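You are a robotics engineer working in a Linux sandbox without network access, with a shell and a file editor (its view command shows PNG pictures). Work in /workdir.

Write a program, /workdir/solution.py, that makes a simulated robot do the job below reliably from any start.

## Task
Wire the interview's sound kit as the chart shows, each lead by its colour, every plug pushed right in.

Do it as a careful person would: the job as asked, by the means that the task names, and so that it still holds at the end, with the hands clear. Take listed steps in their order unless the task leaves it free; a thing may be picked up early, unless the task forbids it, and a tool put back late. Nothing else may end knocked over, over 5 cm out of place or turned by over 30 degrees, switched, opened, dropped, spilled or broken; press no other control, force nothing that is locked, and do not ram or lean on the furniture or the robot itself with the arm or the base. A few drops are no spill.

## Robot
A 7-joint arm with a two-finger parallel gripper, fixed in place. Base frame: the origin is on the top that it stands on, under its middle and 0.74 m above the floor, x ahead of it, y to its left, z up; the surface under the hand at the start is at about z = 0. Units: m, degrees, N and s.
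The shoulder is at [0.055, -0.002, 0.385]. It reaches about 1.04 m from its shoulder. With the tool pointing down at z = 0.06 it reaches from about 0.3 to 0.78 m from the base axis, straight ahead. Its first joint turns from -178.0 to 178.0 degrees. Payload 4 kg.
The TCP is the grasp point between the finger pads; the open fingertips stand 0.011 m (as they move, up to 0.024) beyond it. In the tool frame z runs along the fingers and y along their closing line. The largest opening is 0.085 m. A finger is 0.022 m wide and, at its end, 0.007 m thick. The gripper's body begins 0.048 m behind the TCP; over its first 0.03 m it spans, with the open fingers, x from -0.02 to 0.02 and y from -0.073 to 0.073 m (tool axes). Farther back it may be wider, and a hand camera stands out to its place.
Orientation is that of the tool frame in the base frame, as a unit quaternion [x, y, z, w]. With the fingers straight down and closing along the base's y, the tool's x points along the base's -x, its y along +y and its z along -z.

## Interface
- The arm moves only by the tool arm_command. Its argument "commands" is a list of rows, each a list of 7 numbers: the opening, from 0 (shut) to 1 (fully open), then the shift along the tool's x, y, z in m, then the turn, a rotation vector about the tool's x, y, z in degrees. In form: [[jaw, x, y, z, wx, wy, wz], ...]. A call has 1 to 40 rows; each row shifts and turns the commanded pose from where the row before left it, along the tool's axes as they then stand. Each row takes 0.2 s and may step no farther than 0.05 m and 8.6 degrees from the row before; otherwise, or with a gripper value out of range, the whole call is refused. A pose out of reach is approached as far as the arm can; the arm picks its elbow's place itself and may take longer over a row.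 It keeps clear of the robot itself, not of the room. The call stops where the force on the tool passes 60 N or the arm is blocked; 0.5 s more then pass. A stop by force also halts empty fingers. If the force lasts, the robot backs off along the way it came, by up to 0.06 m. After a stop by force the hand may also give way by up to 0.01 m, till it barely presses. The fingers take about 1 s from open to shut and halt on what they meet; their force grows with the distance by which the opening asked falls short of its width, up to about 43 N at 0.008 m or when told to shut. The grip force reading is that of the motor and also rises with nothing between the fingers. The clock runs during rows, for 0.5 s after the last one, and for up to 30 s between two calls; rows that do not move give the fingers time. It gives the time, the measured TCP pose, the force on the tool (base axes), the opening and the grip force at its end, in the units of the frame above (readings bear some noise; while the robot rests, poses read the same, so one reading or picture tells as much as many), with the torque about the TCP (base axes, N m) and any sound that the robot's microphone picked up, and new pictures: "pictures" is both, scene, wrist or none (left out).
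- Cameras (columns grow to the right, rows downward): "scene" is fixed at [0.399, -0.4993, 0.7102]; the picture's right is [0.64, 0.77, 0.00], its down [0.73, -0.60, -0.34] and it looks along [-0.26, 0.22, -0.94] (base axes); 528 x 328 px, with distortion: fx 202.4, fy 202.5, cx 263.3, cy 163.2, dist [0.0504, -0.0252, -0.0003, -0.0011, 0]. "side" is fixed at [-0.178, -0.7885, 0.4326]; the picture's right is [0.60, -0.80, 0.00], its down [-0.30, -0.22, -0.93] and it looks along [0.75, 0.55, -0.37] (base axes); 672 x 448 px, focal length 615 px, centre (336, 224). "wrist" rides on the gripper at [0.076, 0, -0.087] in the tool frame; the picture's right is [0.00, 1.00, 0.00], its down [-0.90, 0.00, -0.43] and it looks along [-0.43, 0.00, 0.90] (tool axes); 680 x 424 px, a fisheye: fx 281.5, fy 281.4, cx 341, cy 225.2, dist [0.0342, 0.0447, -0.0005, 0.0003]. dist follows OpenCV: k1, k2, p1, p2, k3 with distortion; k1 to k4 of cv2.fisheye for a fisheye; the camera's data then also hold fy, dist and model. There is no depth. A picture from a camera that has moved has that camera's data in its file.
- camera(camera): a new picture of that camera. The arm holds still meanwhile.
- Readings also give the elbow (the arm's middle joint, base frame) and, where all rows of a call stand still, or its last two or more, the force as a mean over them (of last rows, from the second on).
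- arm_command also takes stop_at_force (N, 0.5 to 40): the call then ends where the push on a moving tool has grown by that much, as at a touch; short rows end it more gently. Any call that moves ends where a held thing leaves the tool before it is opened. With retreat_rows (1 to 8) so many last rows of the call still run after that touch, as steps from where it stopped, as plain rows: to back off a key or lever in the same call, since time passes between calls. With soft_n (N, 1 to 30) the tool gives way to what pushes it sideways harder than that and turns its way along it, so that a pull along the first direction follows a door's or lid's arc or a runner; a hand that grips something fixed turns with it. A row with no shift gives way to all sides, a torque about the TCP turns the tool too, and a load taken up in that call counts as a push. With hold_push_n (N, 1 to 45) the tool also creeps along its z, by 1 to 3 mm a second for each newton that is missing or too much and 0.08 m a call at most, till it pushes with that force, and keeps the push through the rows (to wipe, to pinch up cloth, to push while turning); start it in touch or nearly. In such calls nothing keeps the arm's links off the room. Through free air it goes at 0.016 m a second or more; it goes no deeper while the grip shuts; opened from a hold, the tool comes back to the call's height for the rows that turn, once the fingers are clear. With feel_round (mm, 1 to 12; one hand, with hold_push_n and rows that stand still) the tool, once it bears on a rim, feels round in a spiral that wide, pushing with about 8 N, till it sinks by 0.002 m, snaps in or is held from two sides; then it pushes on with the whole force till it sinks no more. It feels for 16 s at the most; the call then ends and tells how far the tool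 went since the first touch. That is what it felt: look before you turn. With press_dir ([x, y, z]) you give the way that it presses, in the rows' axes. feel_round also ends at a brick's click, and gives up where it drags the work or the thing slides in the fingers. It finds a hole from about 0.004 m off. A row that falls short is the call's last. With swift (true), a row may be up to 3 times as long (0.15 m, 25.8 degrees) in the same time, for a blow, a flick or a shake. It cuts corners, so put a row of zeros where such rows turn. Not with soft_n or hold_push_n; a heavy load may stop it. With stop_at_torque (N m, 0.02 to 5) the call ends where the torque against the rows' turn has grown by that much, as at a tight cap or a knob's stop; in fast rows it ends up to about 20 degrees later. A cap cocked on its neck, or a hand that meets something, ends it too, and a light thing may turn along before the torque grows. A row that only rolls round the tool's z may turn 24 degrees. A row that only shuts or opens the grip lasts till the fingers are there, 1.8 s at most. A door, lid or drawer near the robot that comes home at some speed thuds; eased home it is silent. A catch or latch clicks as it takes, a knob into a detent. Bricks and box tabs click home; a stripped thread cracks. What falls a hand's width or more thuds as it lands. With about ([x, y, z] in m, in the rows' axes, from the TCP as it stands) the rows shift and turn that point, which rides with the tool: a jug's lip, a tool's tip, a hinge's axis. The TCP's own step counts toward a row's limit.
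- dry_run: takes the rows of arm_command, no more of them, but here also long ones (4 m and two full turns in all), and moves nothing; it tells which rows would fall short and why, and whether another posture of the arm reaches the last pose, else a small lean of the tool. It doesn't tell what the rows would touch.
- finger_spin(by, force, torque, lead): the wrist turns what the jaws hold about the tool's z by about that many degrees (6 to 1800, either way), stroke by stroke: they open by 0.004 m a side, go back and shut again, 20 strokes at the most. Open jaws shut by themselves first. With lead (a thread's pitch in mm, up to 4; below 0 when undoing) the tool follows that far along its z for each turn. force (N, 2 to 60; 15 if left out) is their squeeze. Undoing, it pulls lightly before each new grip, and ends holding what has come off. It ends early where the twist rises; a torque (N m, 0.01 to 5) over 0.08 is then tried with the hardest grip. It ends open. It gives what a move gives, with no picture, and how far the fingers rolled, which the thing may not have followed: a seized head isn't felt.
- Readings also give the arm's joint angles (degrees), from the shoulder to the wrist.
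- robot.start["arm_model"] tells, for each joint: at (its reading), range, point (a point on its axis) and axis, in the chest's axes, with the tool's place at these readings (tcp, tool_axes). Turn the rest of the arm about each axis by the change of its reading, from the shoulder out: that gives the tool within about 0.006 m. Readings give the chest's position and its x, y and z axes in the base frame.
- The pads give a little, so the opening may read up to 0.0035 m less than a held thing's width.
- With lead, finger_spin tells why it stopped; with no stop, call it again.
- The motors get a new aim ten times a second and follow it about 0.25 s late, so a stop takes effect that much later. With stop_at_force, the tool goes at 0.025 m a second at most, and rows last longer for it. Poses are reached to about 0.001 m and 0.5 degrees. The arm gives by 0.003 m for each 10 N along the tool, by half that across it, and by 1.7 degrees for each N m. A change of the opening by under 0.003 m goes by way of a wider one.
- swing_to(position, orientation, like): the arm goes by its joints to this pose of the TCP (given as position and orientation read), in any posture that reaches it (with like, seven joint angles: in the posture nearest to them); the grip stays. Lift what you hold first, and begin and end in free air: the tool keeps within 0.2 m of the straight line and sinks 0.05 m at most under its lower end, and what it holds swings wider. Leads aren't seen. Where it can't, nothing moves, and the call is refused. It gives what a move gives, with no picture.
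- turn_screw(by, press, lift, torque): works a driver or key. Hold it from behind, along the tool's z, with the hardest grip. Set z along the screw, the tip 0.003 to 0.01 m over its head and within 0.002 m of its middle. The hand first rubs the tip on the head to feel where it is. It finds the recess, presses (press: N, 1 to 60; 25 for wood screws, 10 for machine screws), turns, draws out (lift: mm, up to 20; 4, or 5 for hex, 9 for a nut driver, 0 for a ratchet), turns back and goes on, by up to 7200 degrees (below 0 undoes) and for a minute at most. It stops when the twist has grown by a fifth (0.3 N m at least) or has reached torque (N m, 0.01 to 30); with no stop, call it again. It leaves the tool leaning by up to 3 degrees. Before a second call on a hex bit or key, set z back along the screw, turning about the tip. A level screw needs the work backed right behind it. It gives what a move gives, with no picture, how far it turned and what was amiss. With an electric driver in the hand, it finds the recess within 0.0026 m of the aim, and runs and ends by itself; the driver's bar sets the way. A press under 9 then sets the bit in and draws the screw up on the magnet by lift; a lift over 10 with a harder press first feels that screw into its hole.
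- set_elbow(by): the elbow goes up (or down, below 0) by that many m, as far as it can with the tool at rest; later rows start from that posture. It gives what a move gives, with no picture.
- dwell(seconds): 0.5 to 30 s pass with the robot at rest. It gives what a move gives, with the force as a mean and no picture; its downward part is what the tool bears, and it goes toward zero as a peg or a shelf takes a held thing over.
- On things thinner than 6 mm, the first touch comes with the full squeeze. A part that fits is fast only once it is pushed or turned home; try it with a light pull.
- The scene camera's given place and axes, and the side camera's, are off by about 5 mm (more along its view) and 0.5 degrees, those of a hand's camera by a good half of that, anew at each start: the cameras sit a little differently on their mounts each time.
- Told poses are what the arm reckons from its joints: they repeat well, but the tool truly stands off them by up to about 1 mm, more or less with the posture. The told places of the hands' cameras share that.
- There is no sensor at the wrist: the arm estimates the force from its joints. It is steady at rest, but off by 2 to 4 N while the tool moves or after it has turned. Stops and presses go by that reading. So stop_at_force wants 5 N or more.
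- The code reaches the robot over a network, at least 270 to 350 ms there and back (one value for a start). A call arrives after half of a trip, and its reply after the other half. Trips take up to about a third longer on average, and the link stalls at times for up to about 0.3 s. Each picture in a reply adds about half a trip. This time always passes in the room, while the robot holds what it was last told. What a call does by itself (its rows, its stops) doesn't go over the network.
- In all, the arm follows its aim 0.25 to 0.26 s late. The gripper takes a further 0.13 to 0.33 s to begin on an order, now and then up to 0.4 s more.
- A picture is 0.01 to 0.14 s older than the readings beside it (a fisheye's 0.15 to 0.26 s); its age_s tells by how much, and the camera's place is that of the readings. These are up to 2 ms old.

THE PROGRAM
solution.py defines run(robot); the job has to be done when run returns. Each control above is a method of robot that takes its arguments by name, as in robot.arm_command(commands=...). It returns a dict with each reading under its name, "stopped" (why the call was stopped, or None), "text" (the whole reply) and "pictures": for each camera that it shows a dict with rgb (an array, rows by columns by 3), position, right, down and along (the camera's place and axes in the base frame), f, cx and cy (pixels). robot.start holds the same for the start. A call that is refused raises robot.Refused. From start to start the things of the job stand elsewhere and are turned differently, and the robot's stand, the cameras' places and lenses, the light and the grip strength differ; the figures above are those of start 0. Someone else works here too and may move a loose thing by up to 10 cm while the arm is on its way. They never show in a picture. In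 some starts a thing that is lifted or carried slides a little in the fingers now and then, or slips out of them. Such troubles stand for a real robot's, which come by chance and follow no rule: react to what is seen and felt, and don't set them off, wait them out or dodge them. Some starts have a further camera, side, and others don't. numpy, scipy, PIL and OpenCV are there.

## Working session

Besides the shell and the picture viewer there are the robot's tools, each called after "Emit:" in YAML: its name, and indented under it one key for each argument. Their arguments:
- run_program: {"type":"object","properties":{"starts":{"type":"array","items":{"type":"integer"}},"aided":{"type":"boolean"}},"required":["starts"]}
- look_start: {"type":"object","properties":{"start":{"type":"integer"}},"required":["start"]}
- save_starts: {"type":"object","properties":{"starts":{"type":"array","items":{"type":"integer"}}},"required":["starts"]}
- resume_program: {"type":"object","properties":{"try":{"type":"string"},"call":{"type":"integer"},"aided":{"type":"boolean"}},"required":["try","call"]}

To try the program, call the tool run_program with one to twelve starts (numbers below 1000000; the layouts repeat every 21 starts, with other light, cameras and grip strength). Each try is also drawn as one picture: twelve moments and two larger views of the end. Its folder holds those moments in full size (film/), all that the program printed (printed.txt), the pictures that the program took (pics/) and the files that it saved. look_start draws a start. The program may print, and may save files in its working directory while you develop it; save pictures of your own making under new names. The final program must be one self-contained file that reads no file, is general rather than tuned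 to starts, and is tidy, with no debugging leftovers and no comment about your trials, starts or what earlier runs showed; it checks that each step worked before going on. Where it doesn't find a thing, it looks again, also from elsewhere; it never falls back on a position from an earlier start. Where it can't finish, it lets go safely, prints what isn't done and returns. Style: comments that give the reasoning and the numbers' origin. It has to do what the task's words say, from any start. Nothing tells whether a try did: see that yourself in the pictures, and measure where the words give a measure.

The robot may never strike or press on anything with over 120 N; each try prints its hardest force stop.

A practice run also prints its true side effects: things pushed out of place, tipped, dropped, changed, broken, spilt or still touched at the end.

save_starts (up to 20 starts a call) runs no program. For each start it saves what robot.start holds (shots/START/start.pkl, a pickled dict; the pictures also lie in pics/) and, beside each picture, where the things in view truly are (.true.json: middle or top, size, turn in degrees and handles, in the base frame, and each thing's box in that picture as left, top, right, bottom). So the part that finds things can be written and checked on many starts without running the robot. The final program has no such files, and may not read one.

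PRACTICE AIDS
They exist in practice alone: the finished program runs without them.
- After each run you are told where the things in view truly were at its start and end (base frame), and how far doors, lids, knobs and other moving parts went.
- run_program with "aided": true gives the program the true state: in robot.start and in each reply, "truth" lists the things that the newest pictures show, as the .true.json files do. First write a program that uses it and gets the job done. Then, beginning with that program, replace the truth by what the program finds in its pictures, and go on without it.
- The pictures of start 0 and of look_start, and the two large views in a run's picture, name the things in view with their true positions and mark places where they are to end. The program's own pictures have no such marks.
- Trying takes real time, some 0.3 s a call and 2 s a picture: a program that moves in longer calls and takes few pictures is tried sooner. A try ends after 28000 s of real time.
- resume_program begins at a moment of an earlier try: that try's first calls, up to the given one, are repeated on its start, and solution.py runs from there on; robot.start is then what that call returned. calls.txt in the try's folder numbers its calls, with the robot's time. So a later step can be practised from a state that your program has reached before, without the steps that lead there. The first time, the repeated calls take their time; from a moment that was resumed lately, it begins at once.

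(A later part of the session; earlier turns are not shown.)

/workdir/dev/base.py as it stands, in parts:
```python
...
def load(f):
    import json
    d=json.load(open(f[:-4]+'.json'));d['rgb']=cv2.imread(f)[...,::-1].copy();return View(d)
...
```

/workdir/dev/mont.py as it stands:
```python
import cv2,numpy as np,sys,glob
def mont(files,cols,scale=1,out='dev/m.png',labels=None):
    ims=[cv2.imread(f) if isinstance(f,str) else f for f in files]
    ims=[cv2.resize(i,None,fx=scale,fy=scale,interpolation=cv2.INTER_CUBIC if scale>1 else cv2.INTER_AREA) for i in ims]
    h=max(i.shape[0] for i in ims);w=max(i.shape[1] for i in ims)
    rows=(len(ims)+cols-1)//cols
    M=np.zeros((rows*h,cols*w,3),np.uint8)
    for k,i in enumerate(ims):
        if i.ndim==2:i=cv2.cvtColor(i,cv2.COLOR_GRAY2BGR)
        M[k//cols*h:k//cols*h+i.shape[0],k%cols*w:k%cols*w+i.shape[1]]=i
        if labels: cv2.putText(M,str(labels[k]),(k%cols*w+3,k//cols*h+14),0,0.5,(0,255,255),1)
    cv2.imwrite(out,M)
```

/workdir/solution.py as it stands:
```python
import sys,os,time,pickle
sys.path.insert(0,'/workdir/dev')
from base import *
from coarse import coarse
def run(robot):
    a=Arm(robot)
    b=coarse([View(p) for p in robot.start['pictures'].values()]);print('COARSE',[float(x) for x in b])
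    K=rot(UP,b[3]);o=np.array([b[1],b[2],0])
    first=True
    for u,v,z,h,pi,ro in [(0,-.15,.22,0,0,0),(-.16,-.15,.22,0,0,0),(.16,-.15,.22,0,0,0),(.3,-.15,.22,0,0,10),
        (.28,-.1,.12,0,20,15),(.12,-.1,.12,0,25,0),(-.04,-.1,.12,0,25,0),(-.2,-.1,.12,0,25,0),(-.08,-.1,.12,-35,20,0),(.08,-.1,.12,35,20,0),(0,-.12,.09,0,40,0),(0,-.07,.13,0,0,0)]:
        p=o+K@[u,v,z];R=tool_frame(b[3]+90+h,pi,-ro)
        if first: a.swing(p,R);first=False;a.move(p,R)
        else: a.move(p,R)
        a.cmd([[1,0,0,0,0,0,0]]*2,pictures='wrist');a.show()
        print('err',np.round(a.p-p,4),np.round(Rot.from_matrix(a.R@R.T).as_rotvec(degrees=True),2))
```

View /workdir/dev/m1.png

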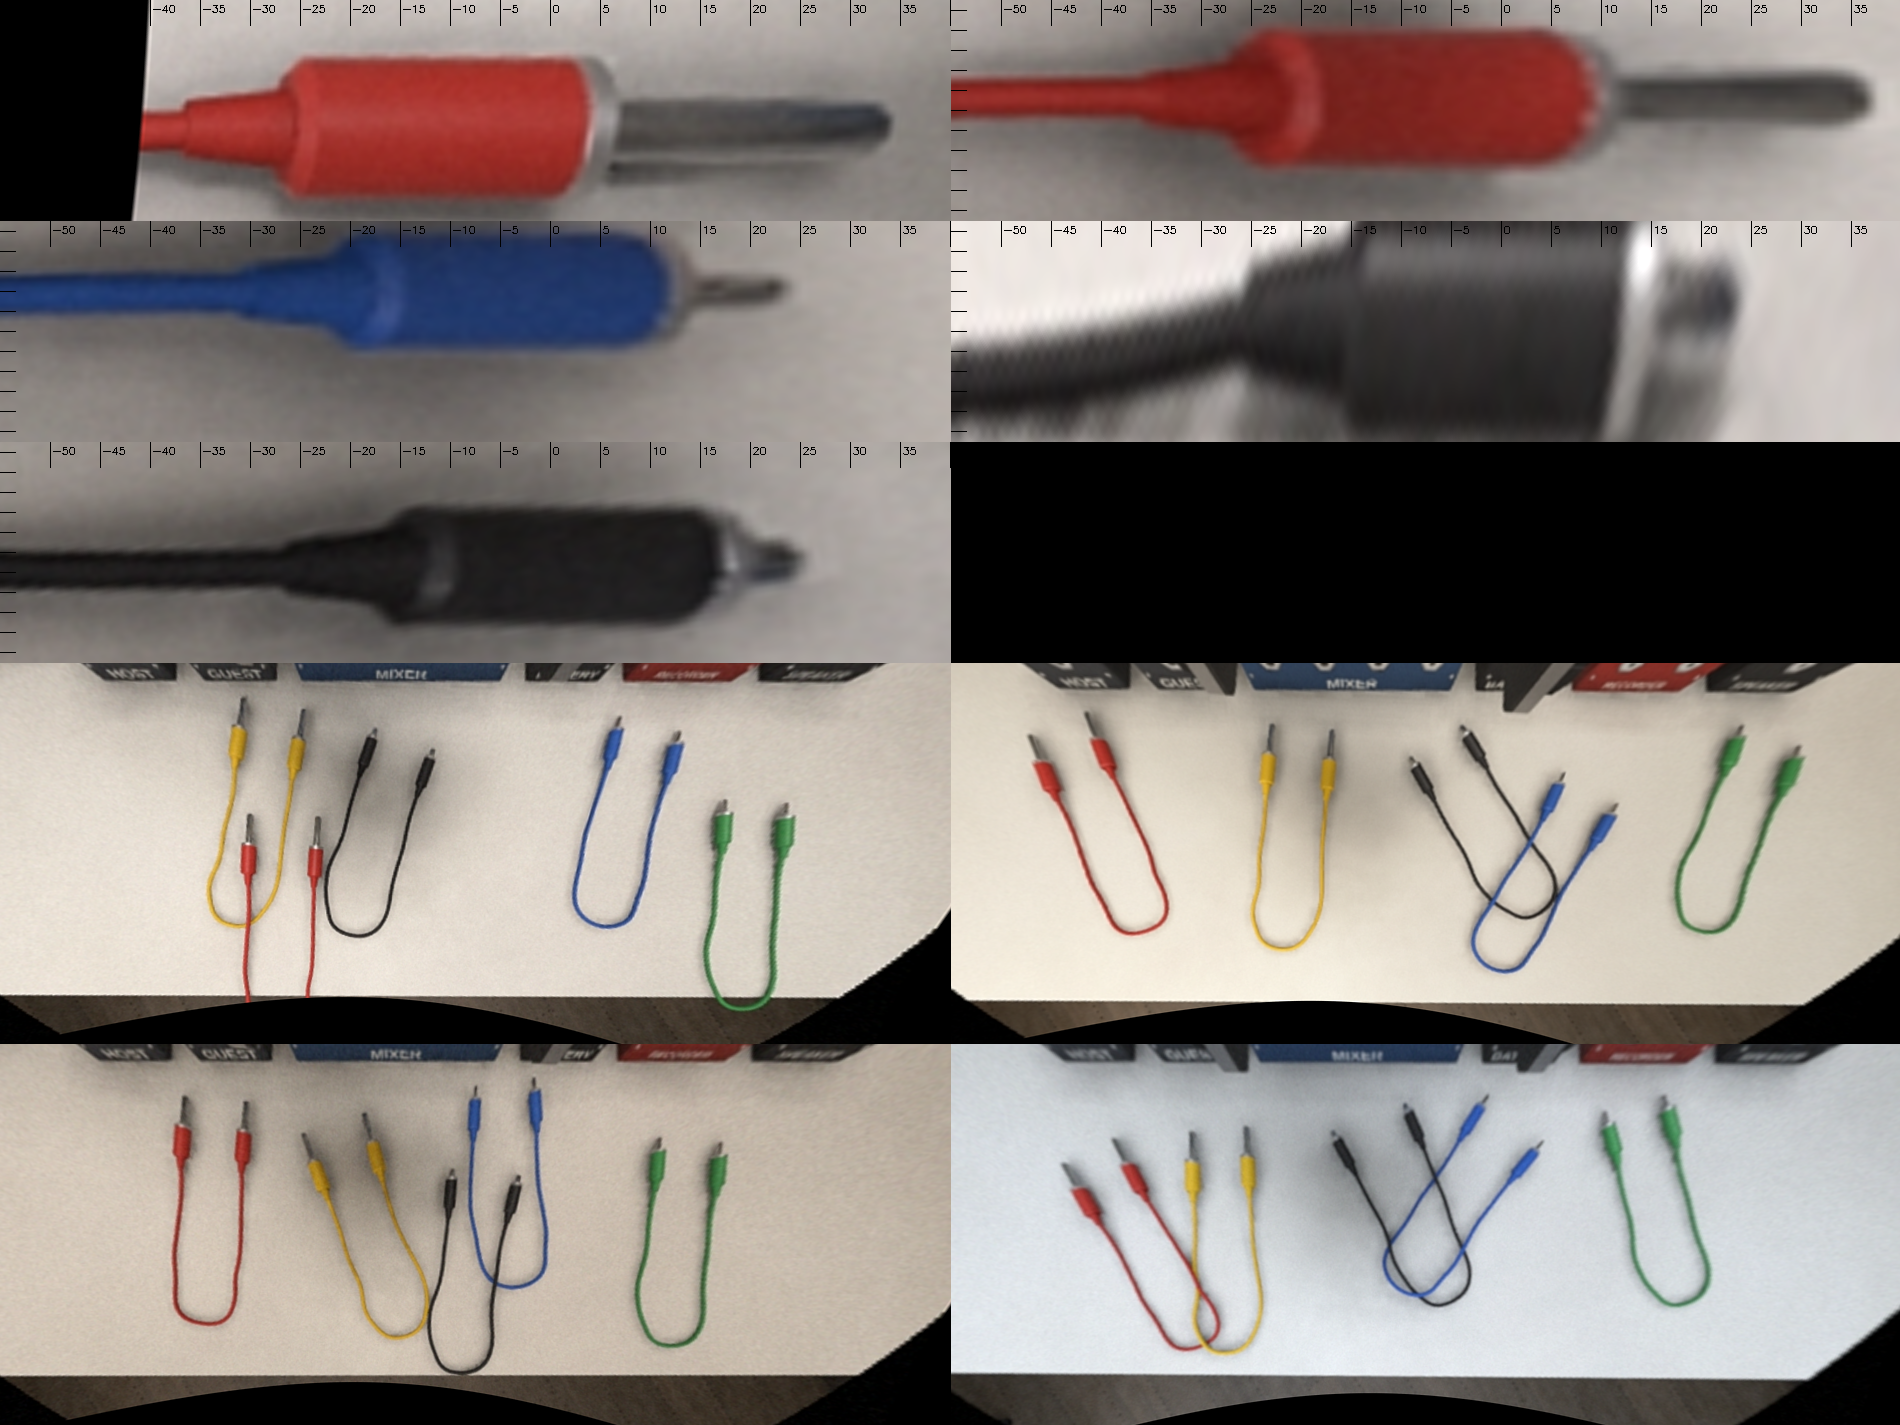

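```bash
cd /workdir; mkdir -p src
cat > dev/build.py <<'E'
import sys,glob
final='--final' in sys.argv
text='\n\n'.join(open(f).read().rstrip('\n')+'\n' for f in sorted(glob.glob('/workdir/src/p*.py')))
if final: text=''.join(l for l in text.splitlines(True) if not l.rstrip().endswith('#DBG'))
open('/workdir/dev/prog.py','w').write(text)
extra=[a for a in sys.argv[1:] if a.endswith('.py')]
open('/workdir/solution.py','w').write(text+''.join('\n\n'+open(e).read() for e in extra))
E
cat > src/p0_geometry.py <<'E'
"""Wire the interview's sound kit as its chart shows.

The six devices stand in one straight row with their sockets to the front.  The program
finds that row, calibrates the hand camera on its sockets, and then takes the leads in the
chart's order: it looks for a plug, grips it from above, pushes it into its socket and
checks that it is home.  Plugs that lie awkwardly are first moved to a better place.

Lengths are in m, angles in degrees, forces in N.  Once the row is found, everything is
reckoned in the kit's frame: the origin is on the table under the middle of the mixer's
sockets, x runs along the row from host to speaker, y points into the sockets, z up.
"""
import itertools
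from collections import namedtuple

import cv2
import numpy as np
from scipy.ndimage import maximum_filter
from scipy.optimize import least_squares
from scipy.spatial.transform import Rotation
def note(*a):  #DBG
    with open('log.txt', 'a') as f, np.printoptions(precision=4, suppress=True, linewidth=200):  #DBG
        print(*[round(float(x), 4) if isinstance(x, (float, np.floating)) else x for x in a], file=f)  #DBG

# ---------------------------------------------------------------------------- the kit

# Sizes of the kit, measured in rectified pictures of the hand camera.
SOCKET_HEIGHT = 0.038
SOCKET_X = {'HOST OUT': -0.260, 'GUEST OUT': -0.160, 'MIXER MIC A': -0.072,
            'MIXER MIC B': -0.024, 'MIXER POWER': 0.024, 'MIXER OUT': 0.072,
            'BATTERY POWER': 0.160, 'RECORDER IN': 0.249, 'RECORDER OUT': 0.301,
            'SPEAKER IN': 0.400}

# The chart, row by row, with each lead's plugs: radius of the body, radius and length of
# the pin (6.35 mm jack, 5.5 mm power plug, 3.5 mm jack).
Lead = namedtuple('Lead', 'colour sockets radius pin_radius pin_length')
CHART = (Lead('red', ('HOST OUT', 'MIXER MIC A'), 0.007, 0.0032, 0.030),
         Lead('yellow', ('GUEST OUT', 'MIXER MIC B'), 0.007, 0.0032, 0.030),
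         Lead('black', ('MIXER POWER', 'BATTERY POWER'), 0.006, 0.0027, 0.010),
         Lead('blue', ('MIXER OUT', 'RECORDER IN'), 0.006, 0.0018, 0.014),
         Lead('green', ('RECORDER OUT', 'SPEAKER IN'), 0.006, 0.0018, 0.014))
LEAD_OF = {name: lead for lead in CHART for name in lead.sockets}

# Backward from a plug's shoulder (where the pin begins): the metal collar, the coloured
# body and the tapered boot end at these distances.
COLLAR_END, BODY_END, BOOT_END = 0.0025, 0.030, 0.041
CABLE_RADIUS = 0.002

# Boxes as (lowest corner, highest corner).
MIXER = ((-0.100, 0.001, 0), (0.100, 0.122, 0.070))
RECORDER = ((0.220, 0.001, 0), (0.330, 0.100, 0.070))
DEVICES = (((-0.297, 0.001, 0), (-0.223, 0.072, 0.070)),    # host
           ((-0.197, 0.001, 0), (-0.123, 0.072, 0.070)),    # guest
           MIXER,
           ((0.123, 0.001, 0), (0.197, 0.090, 0.070)),      # battery
           RECORDER,
           ((0.355, 0.001, 0), (0.445, 0.090, 0.152)))      # speaker
OBSTACLES = np.array(DEVICES + (
    ((-0.297, 0.050, 0), (-0.123, 0.072, 0.150)),           # the two aerials
    ((-0.090, 0.035, 0), (0.090, 0.110, 0.092)),            # the mixer's knobs
    ((-0.300, 0.140, 0), (0.300, 0.400, 0.270))))           # the chart
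TABLE_FRONT = -0.31

X, Y, UP = np.eye(3)


def socket_place(name):
    return np.array([SOCKET_X[name], 0, SOCKET_HEIGHT])


# --------------------------------------------------------------------------- geometry

def unit(vector):
    return vector / np.linalg.norm(vector, axis=-1, keepdims=True)


def turn(axis, degrees):
    return Rotation.from_rotvec(np.radians(degrees) * axis).as_matrix()


def ahead(heading):
    """The level direction of a heading: 0 is into the sockets, anticlockwise counts up."""
    return np.array([-np.sin(np.radians(heading)), np.cos(np.radians(heading)), 0])


def heading_of(direction):
    return np.degrees(np.arctan2(-direction[0], direction[1]))


def wrap(degrees):
    return (degrees + 180) % 360 - 180


def steps(first, last, step):
    return np.arange(first, last + step / 2, step)


def grid(origin, across, along, across_range, along_range, step):
    """Points of a plane, as an array of rows (along) by columns (across) by 3."""
    a, b = np.meshgrid(steps(*across_range, step), steps(*along_range, step))
    return origin + a[..., None] * across + b[..., None] * along


def box_points(box, step):
    """Points spread over a box's surface."""
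    axes = [np.linspace(low, high, int((high - low) / step) + 2) for low, high in zip(*box)]
    points = np.stack(np.meshgrid(*axes), -1).reshape(-1, 3)
    return points[(np.isclose(points, box[0]) | np.isclose(points, box[1])).any(1)]


def distance_to_segment(points, start, end):
    span = end - start
    share = np.clip((points - start) @ span / (span @ span), 0, 1)
    return np.linalg.norm(points - start - share[..., None] * span, axis=-1)


class Attitude(namedtuple('Attitude', 'heading pitch roll')):
    """How the hand stands over a level plug that points along heading.

    The fingers close across the plug and the camera is on the cable's side, from where it
    sees pin and socket between the fingers.  With pitch the hand leans back over the
    cable; with roll it leans to the left, about the plug.
    """

    def axes(self):
        forward = ahead(self.heading)
        right = np.cross(forward, UP)
        upright = np.column_stack([-forward, -right, -UP])
        return turn(-forward, self.roll) @ turn(right, self.pitch) @ upright


class Plug(namedtuple('Plug', 'lead shoulder heading')):
    """A level plug, placed by the middle of its shoulder."""

    def at(self, forward):
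        """The point on its axis that far ahead of the shoulder."""
        return self.shoulder + forward * ahead(self.heading)

    @property
    def tip(self):
        return self.at(self.lead.pin_length)

    @property
    def middle(self):
        return self.at(-BODY_END / 2)

    @property
    def tail(self):
        return self.at(-BOOT_END)
E
cat > src/p1_arm.py <<'E'
# --------------------------------------------------------------------------- the hand

FULL_GAP = 0.085
PAD_HALF_WIDTH, PAD_THICKNESS, PAD_LENGTH = 0.011, 0.007, 0.038
# From the arm's model: the wrist lies 0.31 behind the TCP, and with the elbow some 20
# degrees short of straight it is 0.724 from the shoulder.
WRIST_BEHIND_TCP, LONGEST_REACH, SHORTEST_REACH = 0.31, 0.724, 0.28
SHOULDER = np.array([0.06, 0, 0.385])


def fingertip(gap):
    """How far the fingertips stand beyond the TCP: they swing on links 0.057 long, which
    gives the 0.011 (open) and 0.024 (shut) of the robot's description."""
    return np.sqrt(0.057 ** 2 - (gap / 2 - 0.006) ** 2) - 0.033


def finger_boxes(gap):
    """Pads, finger backs and linkages in the tool frame."""
    half, tip = gap / 2, fingertip(gap)
    one_side = (((-PAD_HALF_WIDTH, half, tip - PAD_LENGTH),
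                 (PAD_HALF_WIDTH, half + PAD_THICKNESS, tip)),
                ((-0.008, half, tip - PAD_LENGTH), (0.008, half + 0.016, tip - 0.008)),
                ((-0.020, half, -0.050), (0.020, half + 0.034, tip - 0.034)),
                ((-0.020, 0, -0.100), (0.020, 0.075, -0.040)))
    return one_side + tuple(((x0, -y1, z0), (x1, -y0, z1))
                            for (x0, y0, z0), (x1, y1, z1) in one_side)


def hand_points(gap):
    """Points on the whole hand in the tool frame; its outline is taken from side views."""
    boxes = (((-0.056, -0.020, -0.118), (-0.030, 0.020, -0.082)),    # block on its front
             ((0.040, -0.020, -0.125), (0.100, 0.020, -0.080)),      # hand camera
             ((0.030, -0.046, -0.170), (0.082, 0.046, -0.136)))      # housing above that
    points = [box_points(box, 0.012) for box in finger_boxes(gap) + boxes]
    angles = np.radians(steps(0, 345, 15))
    for z in steps(-0.22, -0.10, 0.015):
        radius = 0.038 if z > -0.14 else 0.047
        points.append(np.column_stack([radius * np.cos(angles), radius * np.sin(angles),
                                       np.full(len(angles), z)]))
    return np.vstack(points)


def clearance(points):
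    """The least distance from these points to the devices and the chart."""
    outside = np.maximum(OBSTACLES[:, 0] - points[:, None], points[:, None] - OBSTACLES[:, 1])
    return np.linalg.norm(np.maximum(outside, 0), axis=-1).min()


class Arm:
    """Moves and looks in the working frame: first the base's, later the kit's."""

    def __init__(self, robot):
        self.robot = robot
        self.reply = robot.start
        self.origin, self.yaw = np.zeros(3), 0.0
        self.camera_offset = np.zeros(6)
        self.opening = FULL_GAP
        self.attitude = None

    def shift_frame(self, origin, yaw):
        """Take a new working frame, given in the present one."""
        self.origin = self.origin + turn(UP, self.yaw) @ origin
        self.yaw += yaw
        if self.attitude:
            self.attitude = self.attitude._replace(heading=self.attitude.heading - yaw)

    def from_base(self, point):
        return (np.asarray(point) - self.origin) @ turn(UP, self.yaw)

    @property
    def position(self):
        return self.from_base(self.reply['position'])

    @property
    def axes(self):
        return turn(UP, -self.yaw) @ Rotation.from_quat(self.reply['orientation']).as_matrix()

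    @property
    def gap(self):
        return self.reply['finger_gap']

    def heard(self, sound):
        return sound in str(self.reply.get('heard', ''))

    def last_joint(self, position, attitude):
        """About where the last joint stands: at 0 the camera is on the far side."""
        wrist = position - WRIST_BEHIND_TCP * attitude.axes()[:, 2]
        return attitude.heading - heading_of(wrist - self.from_base(SHOULDER)) - 180

    def unwound(self, position, attitude):
        """The same attitude, its heading counted so that the last joint is within range."""
        joint = self.last_joint(position, attitude)
        return attitude._replace(heading=attitude.heading + wrap(joint) - joint)

    def reaches(self, position, attitude):
        wrist = position - WRIST_BEHIND_TCP * attitude.axes()[:, 2]
        return (SHORTEST_REACH < np.linalg.norm(wrist - self.from_base(SHOULDER)) < LONGEST_REACH
                and abs(wrap(self.last_joint(position, attitude))) < 165)

    def within_reach(self, position, attitude):
        """The attitude, rolled as far as it takes to reach that position."""
        for roll in steps(0, 40, 2):
            if self.reaches(position, attitude._replace(roll=roll)):
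                return attitude._replace(roll=roll)
        return attitude._replace(roll=40)

    def command(self, rows, **options):
        """Send rows without their opening; True if they ran to their end."""
        rows = [[self.opening / FULL_GAP, *map(float, row)] for row in rows]
        for first in range(0, len(rows), 40):
            self.reply = self.robot.arm_command(commands=rows[first:first + 40],
                                                pictures='none', **options)
            note('   cmd', len(rows), options or '', 't', self.reply['clock'], self.position * 1e3, self.reply['contact_force'], self.gap, (self.reply['stopped'] or '')[:60], self.reply.get('heard', ''))  #DBG
            if self.reply['stopped']:
                return False
        return True

    def travel(self, *stations, step=0.03, **options):
        """Go straight from one (position, attitude) to the next, step metres a row."""
        poses = [(self.position, self.axes)]
        for position, attitude in stations:
            start, before = poses[-1][0], np.array(self.attitude)
            self.attitude = self.unwound(position, attitude or self.attitude)
            change = np.array(self.attitude) - before
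            count = int(max(np.linalg.norm(position - start) / step, abs(change).sum() / 7)) + 1
            poses += [(start + share * (position - start), Attitude(*before + share * change).axes())
                      for share in np.arange(1, count + 1) / count]
        rows = [np.r_[(p1 - p0) @ r0, Rotation.from_matrix(r0.T @ r1).as_rotvec(degrees=True)]
                for (p0, r0), (p1, r1) in zip(poses, poses[1:])]
        return self.command(rows + [np.zeros(6)], **options)

    def move(self, position, attitude=None, **options):
        return self.travel((position, attitude), **options)

    def set_opening(self, opening):
        self.opening = opening
        self.command([np.zeros(6)] * 2)

    def look(self):
        picture = self.robot.camera(camera='wrist')['pictures']['wrist']
        return self.view_of(picture).shifted(self.camera_offset)

    def view_of(self, picture):
        axes = np.array([picture['right'], picture['down'], picture['along']])
        return View(picture, self.from_base(picture['position']), axes @ turn(UP, self.yaw))
E
cat > src/p2_kit.py <<'E'
# ------------------------------------------------------------------------ the cameras

class View:
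    """A picture with its camera's place and axes (rows: right, down, along)."""

    def __init__(self, picture, position, axes):
        self.picture, self.position, self.axes = picture, position, axes
        self.rgb = np.asarray(picture['rgb'])
        self.focal = np.array([picture['f'], picture.get('fy', picture['f'])])
        self.centre = np.array([picture['cx'], picture['cy']])
        self.dist = np.array(picture.get('dist', np.zeros(5)))

    def shifted(self, offset):
        """The view with its camera shifted and turned (radians) in its own axes."""
        return View(self.picture, self.position + offset[:3] @ self.axes,
                    Rotation.from_rotvec(offset[3:]).as_matrix() @ self.axes)

    def project(self, points):
        local = (points - self.position) @ self.axes.T
        off_axis = np.linalg.norm(local[..., :2], axis=-1) + 1e-9
        angle = np.arctan2(off_axis, local[..., 2])
        if self.picture.get('model') == 'fisheye':
            radius = angle * np.polyval([*self.dist[3::-1], 1], np.minimum(angle, 1.5) ** 2)
        else:
            # The fixed cameras only give a rough place: their radial terms are enough.
            radius = np.tan(np.minimum(angle, 1.4))
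            radius = radius * np.polyval([self.dist[1], self.dist[0], 1], np.minimum(radius, 1.6) ** 2)
        return local[..., :2] * (radius / off_axis)[..., None] * self.focal + self.centre

    def sample(self, image, points):
        """The image's values where the points show, 0 outside the picture."""
        pixels = self.project(points).astype(np.float32)
        table = pixels.reshape(-1, pixels.shape[-2], 2)
        values = cv2.remap(image, table[..., 0], table[..., 1], cv2.INTER_LINEAR)
        return values.reshape(points.shape[:-1] + image.shape[2:])


# -------------------------------------------------------------------- finding the kit

def blue_and_red(rgb):
    """How much each pixel looks like the mixer's blue and the recorder's red."""
    image = cv2.GaussianBlur(rgb.astype(np.float32), (0, 0), 0.8)
    brightness = image.mean(2)
    white = np.median(image[brightness >= np.percentile(brightness, 70)], 0)
    red, green, blue = np.moveaxis(image / white + 0.03, 2, 0)
    return (np.clip((blue / red - 1.3) / 0.4, 0, 1) * (blue > green),
            np.clip((red / np.maximum(green, blue) - 1.6) / 0.5, 0, 1))


def rough_kit(views):
    """(score, origin, yaw) at which mixer and recorder best cover the blue and the red.

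    A box's inside shows in its colour from every side, so the colours are gathered at two
    heights within the boxes.  This is good to about 0.03 and 8 degrees.
    """
    step = 0.014
    table = grid(np.zeros(3), X, Y, (-0.9, 0.9), (-0.9, 0.9), step)
    maps = sum(view.sample(np.dstack(blue_and_red(view.rgb)), table + height * UP)
               for view in views for height in (0.02, 0.06)) / (2 * len(views))
    window = grid(np.zeros(3), X, Y, (-25 * step, 25 * step), (-25 * step, 25 * step), step)
    best = (0, None, None)
    for yaw in range(-180, 180, 3):
        local = (window @ turn(UP, yaw))[..., :2]
        score = 1
        for channel, (low, high) in enumerate((MIXER, RECORDER)):
            inside = ((local > low[:2]) & (local < high[:2])).all(-1).astype(np.float32)
            score = score * cv2.filter2D(maps[..., channel], -1, inside / inside.sum(),
                                         borderType=cv2.BORDER_CONSTANT)
        if score.max() > best[0]:
            best = (score.max(), table.reshape(-1, 3)[score.argmax()], yaw)
    return best


def nut_match(view, face, step, hole_radius):
    """How well a socket fits at each point of an upright grid, and those points.

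    A socket is a bright hexagon, 16.6 mm across its flats, with a dark hole.
    """
    half = round(0.0125 / step)
    a, b = np.meshgrid(*[(np.arange(-4 * half - 2, 4 * half + 2) + 0.5) * step / 4] * 2)
    nut = ((np.maximum(abs(b), 0.866 * abs(a) + 0.5 * abs(b)) < 0.0083)
           & (np.hypot(a, b) > hole_radius + 0.0005)).astype(np.float32)
    nut = cv2.resize(nut, (2 * half + 1,) * 2, interpolation=cv2.INTER_AREA)
    nut = cv2.GaussianBlur(nut, (0, 0), max(0.0005 / step, 0.8))
    image = view.sample(view.rgb.min(2).astype(np.float32), face)
    return cv2.matchTemplate(image, nut, cv2.TM_CCOEFF_NORMED), face[half:-half, half:-half]


def socket_row(view):
    """(sockets seen, origin, yaw) of the row, whose place is roughly known.

    Sockets lie at one height, so one picture places each; the spacing tells which is which.
    """
    match, face = nut_match(view, grid(np.zeros(3), X, UP, (-0.36, 0.5), (-0.06, 0.13), 0.001),
                            0.001, 0.0025)
    rays = face[(match == maximum_filter(match, 15)) & (match > 0.6)] - view.position
    found = view.position + rays * (SOCKET_HEIGHT - view.position[2]) / rays[:, 2:]
    row = np.array(list(SOCKET_X.values()))
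    best = (0, None, None)
    for left, right in itertools.permutations(found, 2):
        span = np.linalg.norm(right - left)
        if span < 0.08 or (right - left)[0] < 0.9 * span:
            continue
        for a, b in itertools.combinations(row, 2):
            if abs(b - a - span) < 0.004 + 0.03 * span:
                direction = (right - left) / (b - a)
                places = left + np.outer(row - a, direction)
                misses = np.linalg.norm(places[:, None] - found, axis=2).min(1)
                count = np.clip(1 - (misses / 0.006) ** 2, 0, 1).sum()
                if count > best[0]:
                    best = (count, (left - a * direction) * [1, 1, 0], heading_of(direction) + 90)
    return best


def socket_pixel(view, name):
    """Where a socket shows in the picture, if it shows whole within 0.012 of its place."""
    step = 0.0003
    face = grid(socket_place(name), X, UP, (-0.0246, 0.0246), (-0.0246, 0.0246), step)
    match, face = nut_match(view, face, step, LEAD_OF[name].pin_radius)
    row, column = np.unravel_index(match[1:-1, 1:-1].argmax(), np.subtract(match.shape, 2))
    around = match[row:row + 3, column:column + 3]
    if around[1, 1] < max(0.8, around.max()):
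        return None
    across, up = ((a - c) / (2 * (a - 2 * b + c) - 1e-9) for a, b, c in (around[1], around[:, 1]))
    return view.project(face[row + 1, column + 1] + step * (across * X + up * UP))


def calibrate(views):
    """(camera's offset on its mount, kit's origin, kit's yaw) from views of the sockets,
    or None if too few sockets show or they do not agree."""
    sightings = []
    for view in views:
        pixels = {name: socket_pixel(view, name) for name in SOCKET_X
                  if unit(socket_place(name) - view.position)[1] > 0.45}
        pixels = {name: pixel for name, pixel in pixels.items() if pixel is not None}
        if len(pixels) >= 2:
            sightings.append((view, np.array([socket_place(name) for name in pixels]),
                              np.array(list(pixels.values()))))
    if len(sightings) < 4:
        return None
    # Besides the mount's offset, each view may be off by the arm's own error.  The spreads
    # (m and radians) are those of the robot's description.
    spread = np.r_[[0.003] * 3, [0.005] * 3, ([0.0003] * 3 + [0.0007] * 3) * len(sightings)]

    def misfit(values):
        origin, yaw, offsets = np.r_[values[:2], 0], values[2], values[3:].reshape(-1, 6)
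        kit = turn(UP, np.degrees(yaw))
        errors = [view.shifted(offsets[0] + own).project(origin + places @ kit.T) - pixels
                  for (view, places, pixels), own in zip(sightings, offsets[1:])]
        return np.r_[np.vstack(errors).ravel() / 0.2, values[3:] / spread]

    fit = least_squares(misfit, np.zeros(3 + len(spread)), loss='soft_l1', x_scale=0.001)
    note('calib', len(sightings), sum(len(s[1]) for s in sightings), np.median(abs(fit.fun[:-len(spread)])) * 0.2, fit.x[:9] * 1e3)  #DBG
    if np.median(abs(fit.fun[:-len(spread)])) > 2:
        return None
    return fit.x[3:9], np.r_[fit.x[:2], 0], np.degrees(fit.x[2])
E
cat > src/p3_leads.py <<'E'
# ------------------------------------------------------------------ finding the leads

HUES = {'red': 0, 'yellow': 47, 'green': 130, 'blue': 222}
COLOURS = [lead.colour for lead in CHART]


class TableView:
    """A picture of the hand camera, sorted into the leads' colours.

    share holds, for each pixel and lead, how much of that lead's colour shows there;
    clear is 1 where the pixel shows the table, not the hand or a device.
    """

    def __init__(self, view, position, axes, gap):
        self.view = view
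        rows, columns = view.rgb.shape[:2]
        clear = np.zeros((rows, columns), np.uint8)
        cv2.circle(clear, tuple(view.centre.astype(int)), int(1.14 * view.focal[0]), 1, -1)
        clear[:2] = clear[-2:] = 0
        solids = [box_points(box, 0.02) for box in DEVICES]
        solids += [box_points(box, 0.02) @ axes.T + position for box in finger_boxes(gap)]
        for points in solids:
            cv2.fillConvexPoly(clear, cv2.convexHull(view.project(points).round().astype(np.int32)), 0)
        self.clear = cv2.erode(clear, np.ones((5, 5))).astype(np.float32)

        # The table is white, which takes out the light's and the camera's colour cast.
        image = view.rgb.astype(np.float32)
        table = grid(np.zeros(3), X, Y, (-0.35, 0.5), (TABLE_FRONT + 0.02, -0.02), 0.005)
        shown = view.sample(image, table)[view.sample(self.clear, table) > 0.99]
        image /= np.median(shown, 0) if len(shown) else 255
        brightest = image.max(2)
        saturation = (brightest - image.min(2)) / (brightest + 0.08)
        hue = cv2.cvtColor(image, cv2.COLOR_RGB2HSV)[..., 0]
        # Black is told from shadow and floor by the table on both sides of it: closing the
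        # picture by 0.025, wider than a plug, leaves what lies beneath.
        size = int(0.025 * view.focal[0] / view.position[2]) | 1
        ground = cv2.morphologyEx(cv2.GaussianBlur(brightest, (0, 0), 1), cv2.MORPH_CLOSE,
                                  np.ones((size, size)))
        coloured = np.clip((saturation - 0.15) / 0.35, 0, 1)
        nearest = np.argmin([abs(wrap(hue - centre)) for centre in HUES.values()], 0)
        shares = {colour: coloured * (nearest == index) for index, colour in enumerate(HUES)}
        shares['black'] = np.clip((0.68 - brightest / (ground + 1e-3)) / 0.35, 0, 1) * (1 - coloured)
        self.clear *= ground > 0.3
        self.share = {colour: (share * self.clear).astype(np.float32) for colour, share in shares.items()}

    def evidence(self, colour, points):
        """(share of the colour, weight) at the points.  What other leads cover, or is
        hidden otherwise, has no weight."""
        others = sum(share for name, share in self.share.items() if name not in (colour, 'black'))
        weight = self.clear * np.clip(1 - 2 * others, 0, 1)
        return self.view.sample(self.share[colour], points), self.view.sample(weight, points)


def plug_outline(view, plug, points):
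    """1 where the plug's coloured parts hide these points of its own level, else 0."""
    radius = plug.lead.radius
    rays = points - view.position
    along_rays = (points - plug.shoulder)[..., None, :] + (
        (rays / rays[..., 2:])[..., None, :] * np.linspace(-radius, radius, 11)[:, None])
    back = -along_rays @ ahead(plug.heading)
    off_axis = np.sqrt(np.maximum((along_rays ** 2).sum(-1) - back ** 2, 0))
    body = np.maximum(off_axis - radius, np.maximum(COLLAR_END - back, back - BODY_END))
    thin = np.interp(back, [BODY_END, BOOT_END, BOOT_END + 0.001], [0.004, 0.0027, CABLE_RADIUS])
    outside = np.minimum(body, np.maximum(off_axis - thin, COLLAR_END - back)).min(-1)
    return 0.5 - 0.5 * np.tanh(outside / 0.0007)


def fit_plug(table_views, plug):
    """The plug moved to where its outline best fits the pictures, and the share of the
    outline that does not fit (1 where the plug does not show)."""
    forward = ahead(plug.heading)
    right = np.cross(forward, UP)
    side = plug.lead.radius + 0.006
    points = grid(plug.shoulder, right, forward, (-side, side), (-0.047, 0.011), 0.001)
    seen = [(table.view, *table.evidence(plug.lead.colour, points)) for table in table_views]

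    def moved(values):
        middle = plug.middle + values[0] * right + values[1] * forward
        heading = plug.heading + np.degrees(values[2] / 0.02)
        return Plug(plug.lead, middle + ahead(heading) * BODY_END / 2, heading)

    def misfit(values):
        return np.concatenate([((plug_outline(view, moved(values), points) - share) * weight).ravel()
                               for view, share, weight in seen])

    fit = least_squares(misfit, np.zeros(3), x_scale=0.001, max_nfev=15, ftol=1e-4)
    plug = moved(fit.x)
    outlines = np.array([plug_outline(view, plug, points) for view, _, _ in seen])
    shown = (outlines * [weight for _, _, weight in seen]).sum((1, 2))
    if (shown / outlines.sum((1, 2))).max() < 0.5:
        return plug, 1.0
    return plug, 2 * fit.cost / shown.sum()


def find_plugs(table_views, lead, x_range=(-0.45, 0.6), y_range=(TABLE_FRONT, 0)):
    """The lead's plugs that lie on the table, as (misfit, plug), the best first."""
    step = 0.0015
    level = grid(lead.radius * UP, X, Y, x_range, y_range, step)
    shares, weights = np.moveaxis([table.evidence(lead.colour, level) for table in table_views], 1, 0)
    signed = ((2 * shares - 1) * weights).sum(0) / np.maximum(weights.sum(0), 1)
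    # A plug's body is three times as wide as a cable, has bare table on both sides and
    # ahead of it, and the boot behind it.
    window = grid(np.zeros(3), X, Y, (-0.036, 0.036), (-0.036, 0.036), step)
    headings = steps(-180, 170, 10)
    scores = []
    for heading in headings:
        across, along = abs(window @ np.cross(ahead(heading), UP)), window @ ahead(heading)
        body = (across < lead.radius - 0.001) & (abs(along) < 0.012)
        sides = (abs(across - lead.radius - 0.005) < 0.002) & (abs(along) < 0.02)
        ends = (across < 0.003) & (abs(abs(along) - 0.025) < 0.007)
        kernel = 0.6 * body / body.sum() - 0.2 * sides / sides.sum() - 0.2 * ends * np.sign(along) / ends.sum()
        scores.append(cv2.filter2D(signed, -1, kernel, borderType=cv2.BORDER_CONSTANT))
    best, which = np.max(scores, 0), np.argmax(scores, 0)
    peaks = np.argwhere((best == maximum_filter(best, 7)) & (best > 0.45))
    found = []
    for row, column in sorted(peaks, key=lambda peak: -best[tuple(peak)])[:5]:
        middle, heading = level[row, column], headings[which[row, column]]
        plug, misfit = min((fit_plug(table_views, Plug(lead, middle + ahead(way) * BODY_END / 2, way))
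                            for way in (heading, heading + 180)), key=lambda pair: pair[1])
        note('  cand', lead.colour, best[row, column], misfit, plug.shoulder, plug.heading)  #DBG
        if misfit < 0.45 and all(np.linalg.norm(plug.middle - other.middle) > 0.01 for _, other in found):
            found.append((misfit, plug._replace(heading=wrap(plug.heading))))
    return sorted(found, key=lambda pair: pair[0])
E
python3 dev/build.py; cat > dev/t.py <<'E'
import sys;sys.path.insert(0,'dev')
import json,glob,time,prog
from prog import *
from mont import mont
prog.note=lambda *a:None
np.set_printoptions(precision=1,suppress=True,linewidth=200)
def pic(f):
    d=json.load(open(f[:-4]+'.json'));d['rgb']=cv2.imread(f)[...,::-1].copy();return d
class R: start={}
CAM=np.array([[0,1,0],[-.9025,0,-.4308],[-.4308,0,.9025]])
def table_view(arm,p,gap=.085):
    v=arm.view_of(p);ax=v.axes.T@CAM;pos=v.position-ax@[.0748,-.0008,-.0866]
    return TableView(v.shifted(arm.camera_offset),pos,ax,gap)
if __name__=='__main__':
  ims=[]
  for d in sorted(glob.glob('runs/005*')):
    s=d.split('start')[1];P=[pic(f) for f in sorted(glob.glob(d+'/pics/*wrist.png'))];arm=Arm(R);t=time.time()
    sc,o,yaw=rough_kit([arm.view_of(pic(f)) for f in glob.glob(d+'/pics/000*png')]);arm.shift_frame(o,yaw)
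    n,o,yaw=socket_row(arm.view_of(P[1]));arm.shift_frame(o,yaw)
    arm.camera_offset,o,yaw=calibrate([arm.view_of(P[k]) for k in (1,2,3,5,8,9,10)]);arm.shift_frame(o,yaw)
    print(s,round(sc,2),round(n,1),arm.origin*1e3,round(arm.yaw,2),arm.camera_offset*1e3,round(time.time()-t,1))
    T=[table_view(arm,p) for p in P[1:4]]
    th={(t['name'],tuple(t['centre'])):t for f in glob.glob(f'shots/{s}/pics/*true.json') for t in json.load(open(f))['things']}
    for lead in CHART:
        t=time.time();out=[]
        for m,p in find_plugs(T,lead):
            c=p.at((lead.pin_length-.04)/2);tt=min((t for k,t in th.items() if k[0]==lead.colour+' plug'),key=lambda t:np.linalg.norm(arm.from_base(t['centre'])-c))
            out.append(f"{m:.2f} {(c-arm.from_base(tt['centre']))[:2]*1e3} {wrap(p.heading+arm.yaw-tt['yaw']):.1f}")
        print('   ',lead.colour,out,round(time.time()-t,1))
    im=sum(T[0].share[c][...,None]*np.array(k) for c,k in zip(COLOURS,[(0,0,255),(0,255,255),(255,255,255),(255,80,0),(0,255,0)]))+(1-T[0].clear[...,None])*T[0].view.rgb[...,::-1]*.7+T[0].clear[...,None]*20
    ims.append(np.clip(im,0,255).astype(np.uint8))
  mont(ims,3,.8,'dev/m1.png')
E
cp dev/t.py dev/off.py; python3 dev/off.py
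```

```text
0 0.31 9.0 [ 436.3 -145.7    0. ] -0.02 [ 2.4  0.6  0.9 -1.7  1.6 -0.5] 3.8
    red ['0.04 [ 1.6 -0.5] 1.1', '0.04 [ 1.6 -0.7] 0.9'] 2.6
    yellow ['0.02 [ 1.9 -1. ] -0.2', '0.03 [ 2.  -1.4] -0.1'] 2.2
    black ['0.06 [ 1.7 -0.4] -0.3', '0.07 [ 0.7 -1.2] -0.3'] 2.1
    blue ['0.03 [ 1. -1.] -1.6', '0.03 [ 1.6 -1.1] -1.4'] 2.2
    green ['0.24 [ 2.2 -2.8] -3.2', '0.24 [ 4.9 -3.4] -9.0'] 2.3
14 0.39 8.0 [411.  202.9   0. ] 45.05 [ 0.2  2.4  5.7 -0.3 -3.   2.5] 3.4
    red ['0.02 [-1.4 -2. ] 1.0', '0.03 [-1.4 -1.9] 1.4'] 2.5
    yellow ['0.02 [-1.4 -1.9] 0.4', '0.02 [-1.3 -1.4] 1.0'] 2.6
    black ['0.05 [-1.1 -0.8] 0.3', '0.07 [-0.8 -1.2] -0.2'] 2.3
    blue ['0.03 [-0.4 -1.6] -0.1', '0.03 [-1.  -1.4] -0.4'] 2.2
    green ['0.14 [-1.1 -2.1] -2.2', '0.14 [-1.  -3.4] -1.6'] 2.2
16 0.36 9.0 [408.6 205.4   0. ] 45.01 [-4.2 -3.3  2.4 -0.7  2.2  0.7] 3.7
    red ['0.03 [-0.6  1.7] 1.4', '0.03 [-0.4  1. ] 1.3'] 2.4
    yellow ['0.02 [-0.2  1.4] 0.2', '0.02 [-1.   1.6] 0.7'] 2.4
    black ['0.07 [-0.9  1.9] -0.0', '0.08 [-0.9  1.9] -0.5'] 2.4
    blue ['0.03 [-0.5  1.5] -1.2', '0.03 [-0.4  1.2] 0.2'] 2.4
    green ['0.14 [-0.9  1.4] -2.0', '0.15 [-1.2  1. ] -2.5'] 2.3
3 0.38 9.0 [ 435.2 -143.4    0. ] 0.02 [-0.9 -2.9  3.7  1.1 -2.3  2.9] 3.4
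    red ['0.02 [0.  1.9] -0.8', '0.02 [0.6 0.9] 0.8'] 2.4
    yellow ['0.02 [-0.3  1.5] 0.1', '0.02 [0.1 1.1] 0.8'] 2.3
    black ['0.05 [0.8 1.9] -0.2', '0.07 [0.2 1.9] -0.1'] 2.5
    blue ['0.03 [-0.   1.5] -0.5', '0.03 [0.2 1.3] -1.1'] 2.5
    green ['0.14 [-0.3  0.5] -2.8', '0.15 [-0.3  0.7] -1.4'] 2.3
30 0.35 8.8 [480.7 136.3   0. ] 45.02 [ 3.7 -2.7  1.5  1.1 -6.3  4.4] 3.5
    red ['0.04 [1.2 2. ] 1.4', '0.05 [1.3 1.9] 1.4'] 2.6
    yellow ['0.02 [1.8 1.9] 0.2', '0.02 [1.8 1.3] 0.6'] 2.5
    black ['0.07 [1.2 1.6] 0.5', '0.08 [1.7 1.3] 0.3'] 2.4
    blue ['0.04 [1.3 1.5] -0.4', '0.04 [1.  1.6] 0.1'] 2.5
    green ['0.20 [1.3 0.5] -2.4', '0.23 [0.5 0.2] -2.9'] 2.4
4 0.32 8.9 [447.  169.3   0. ] 44.96 [-0.4  4.   3.9  3.6 -2.6  3.9] 3.6
    red ['0.02 [ 0.6 -0.6] 1.1', '0.02 [ 0.3 -0.5] 1.2'] 2.4
    yellow ['0.02 [ 1.  -1.1] 0.2', '0.02 [ 0.6 -1.4] 0.1'] 2.5
    black ['0.06 [ 1.3 -1. ] -0.6', '0.07 [ 0.8 -1.2] -0.7'] 2.2
    blue ['0.03 [ 0.6 -1. ] -1.1', '0.04 [ 0.9 -1.5] -0.1'] 2.3
    green ['0.15 [ 1.1 -1.9] -3.0', '0.17 [ 1.2 -1.8] -3.7'] 2.3
```

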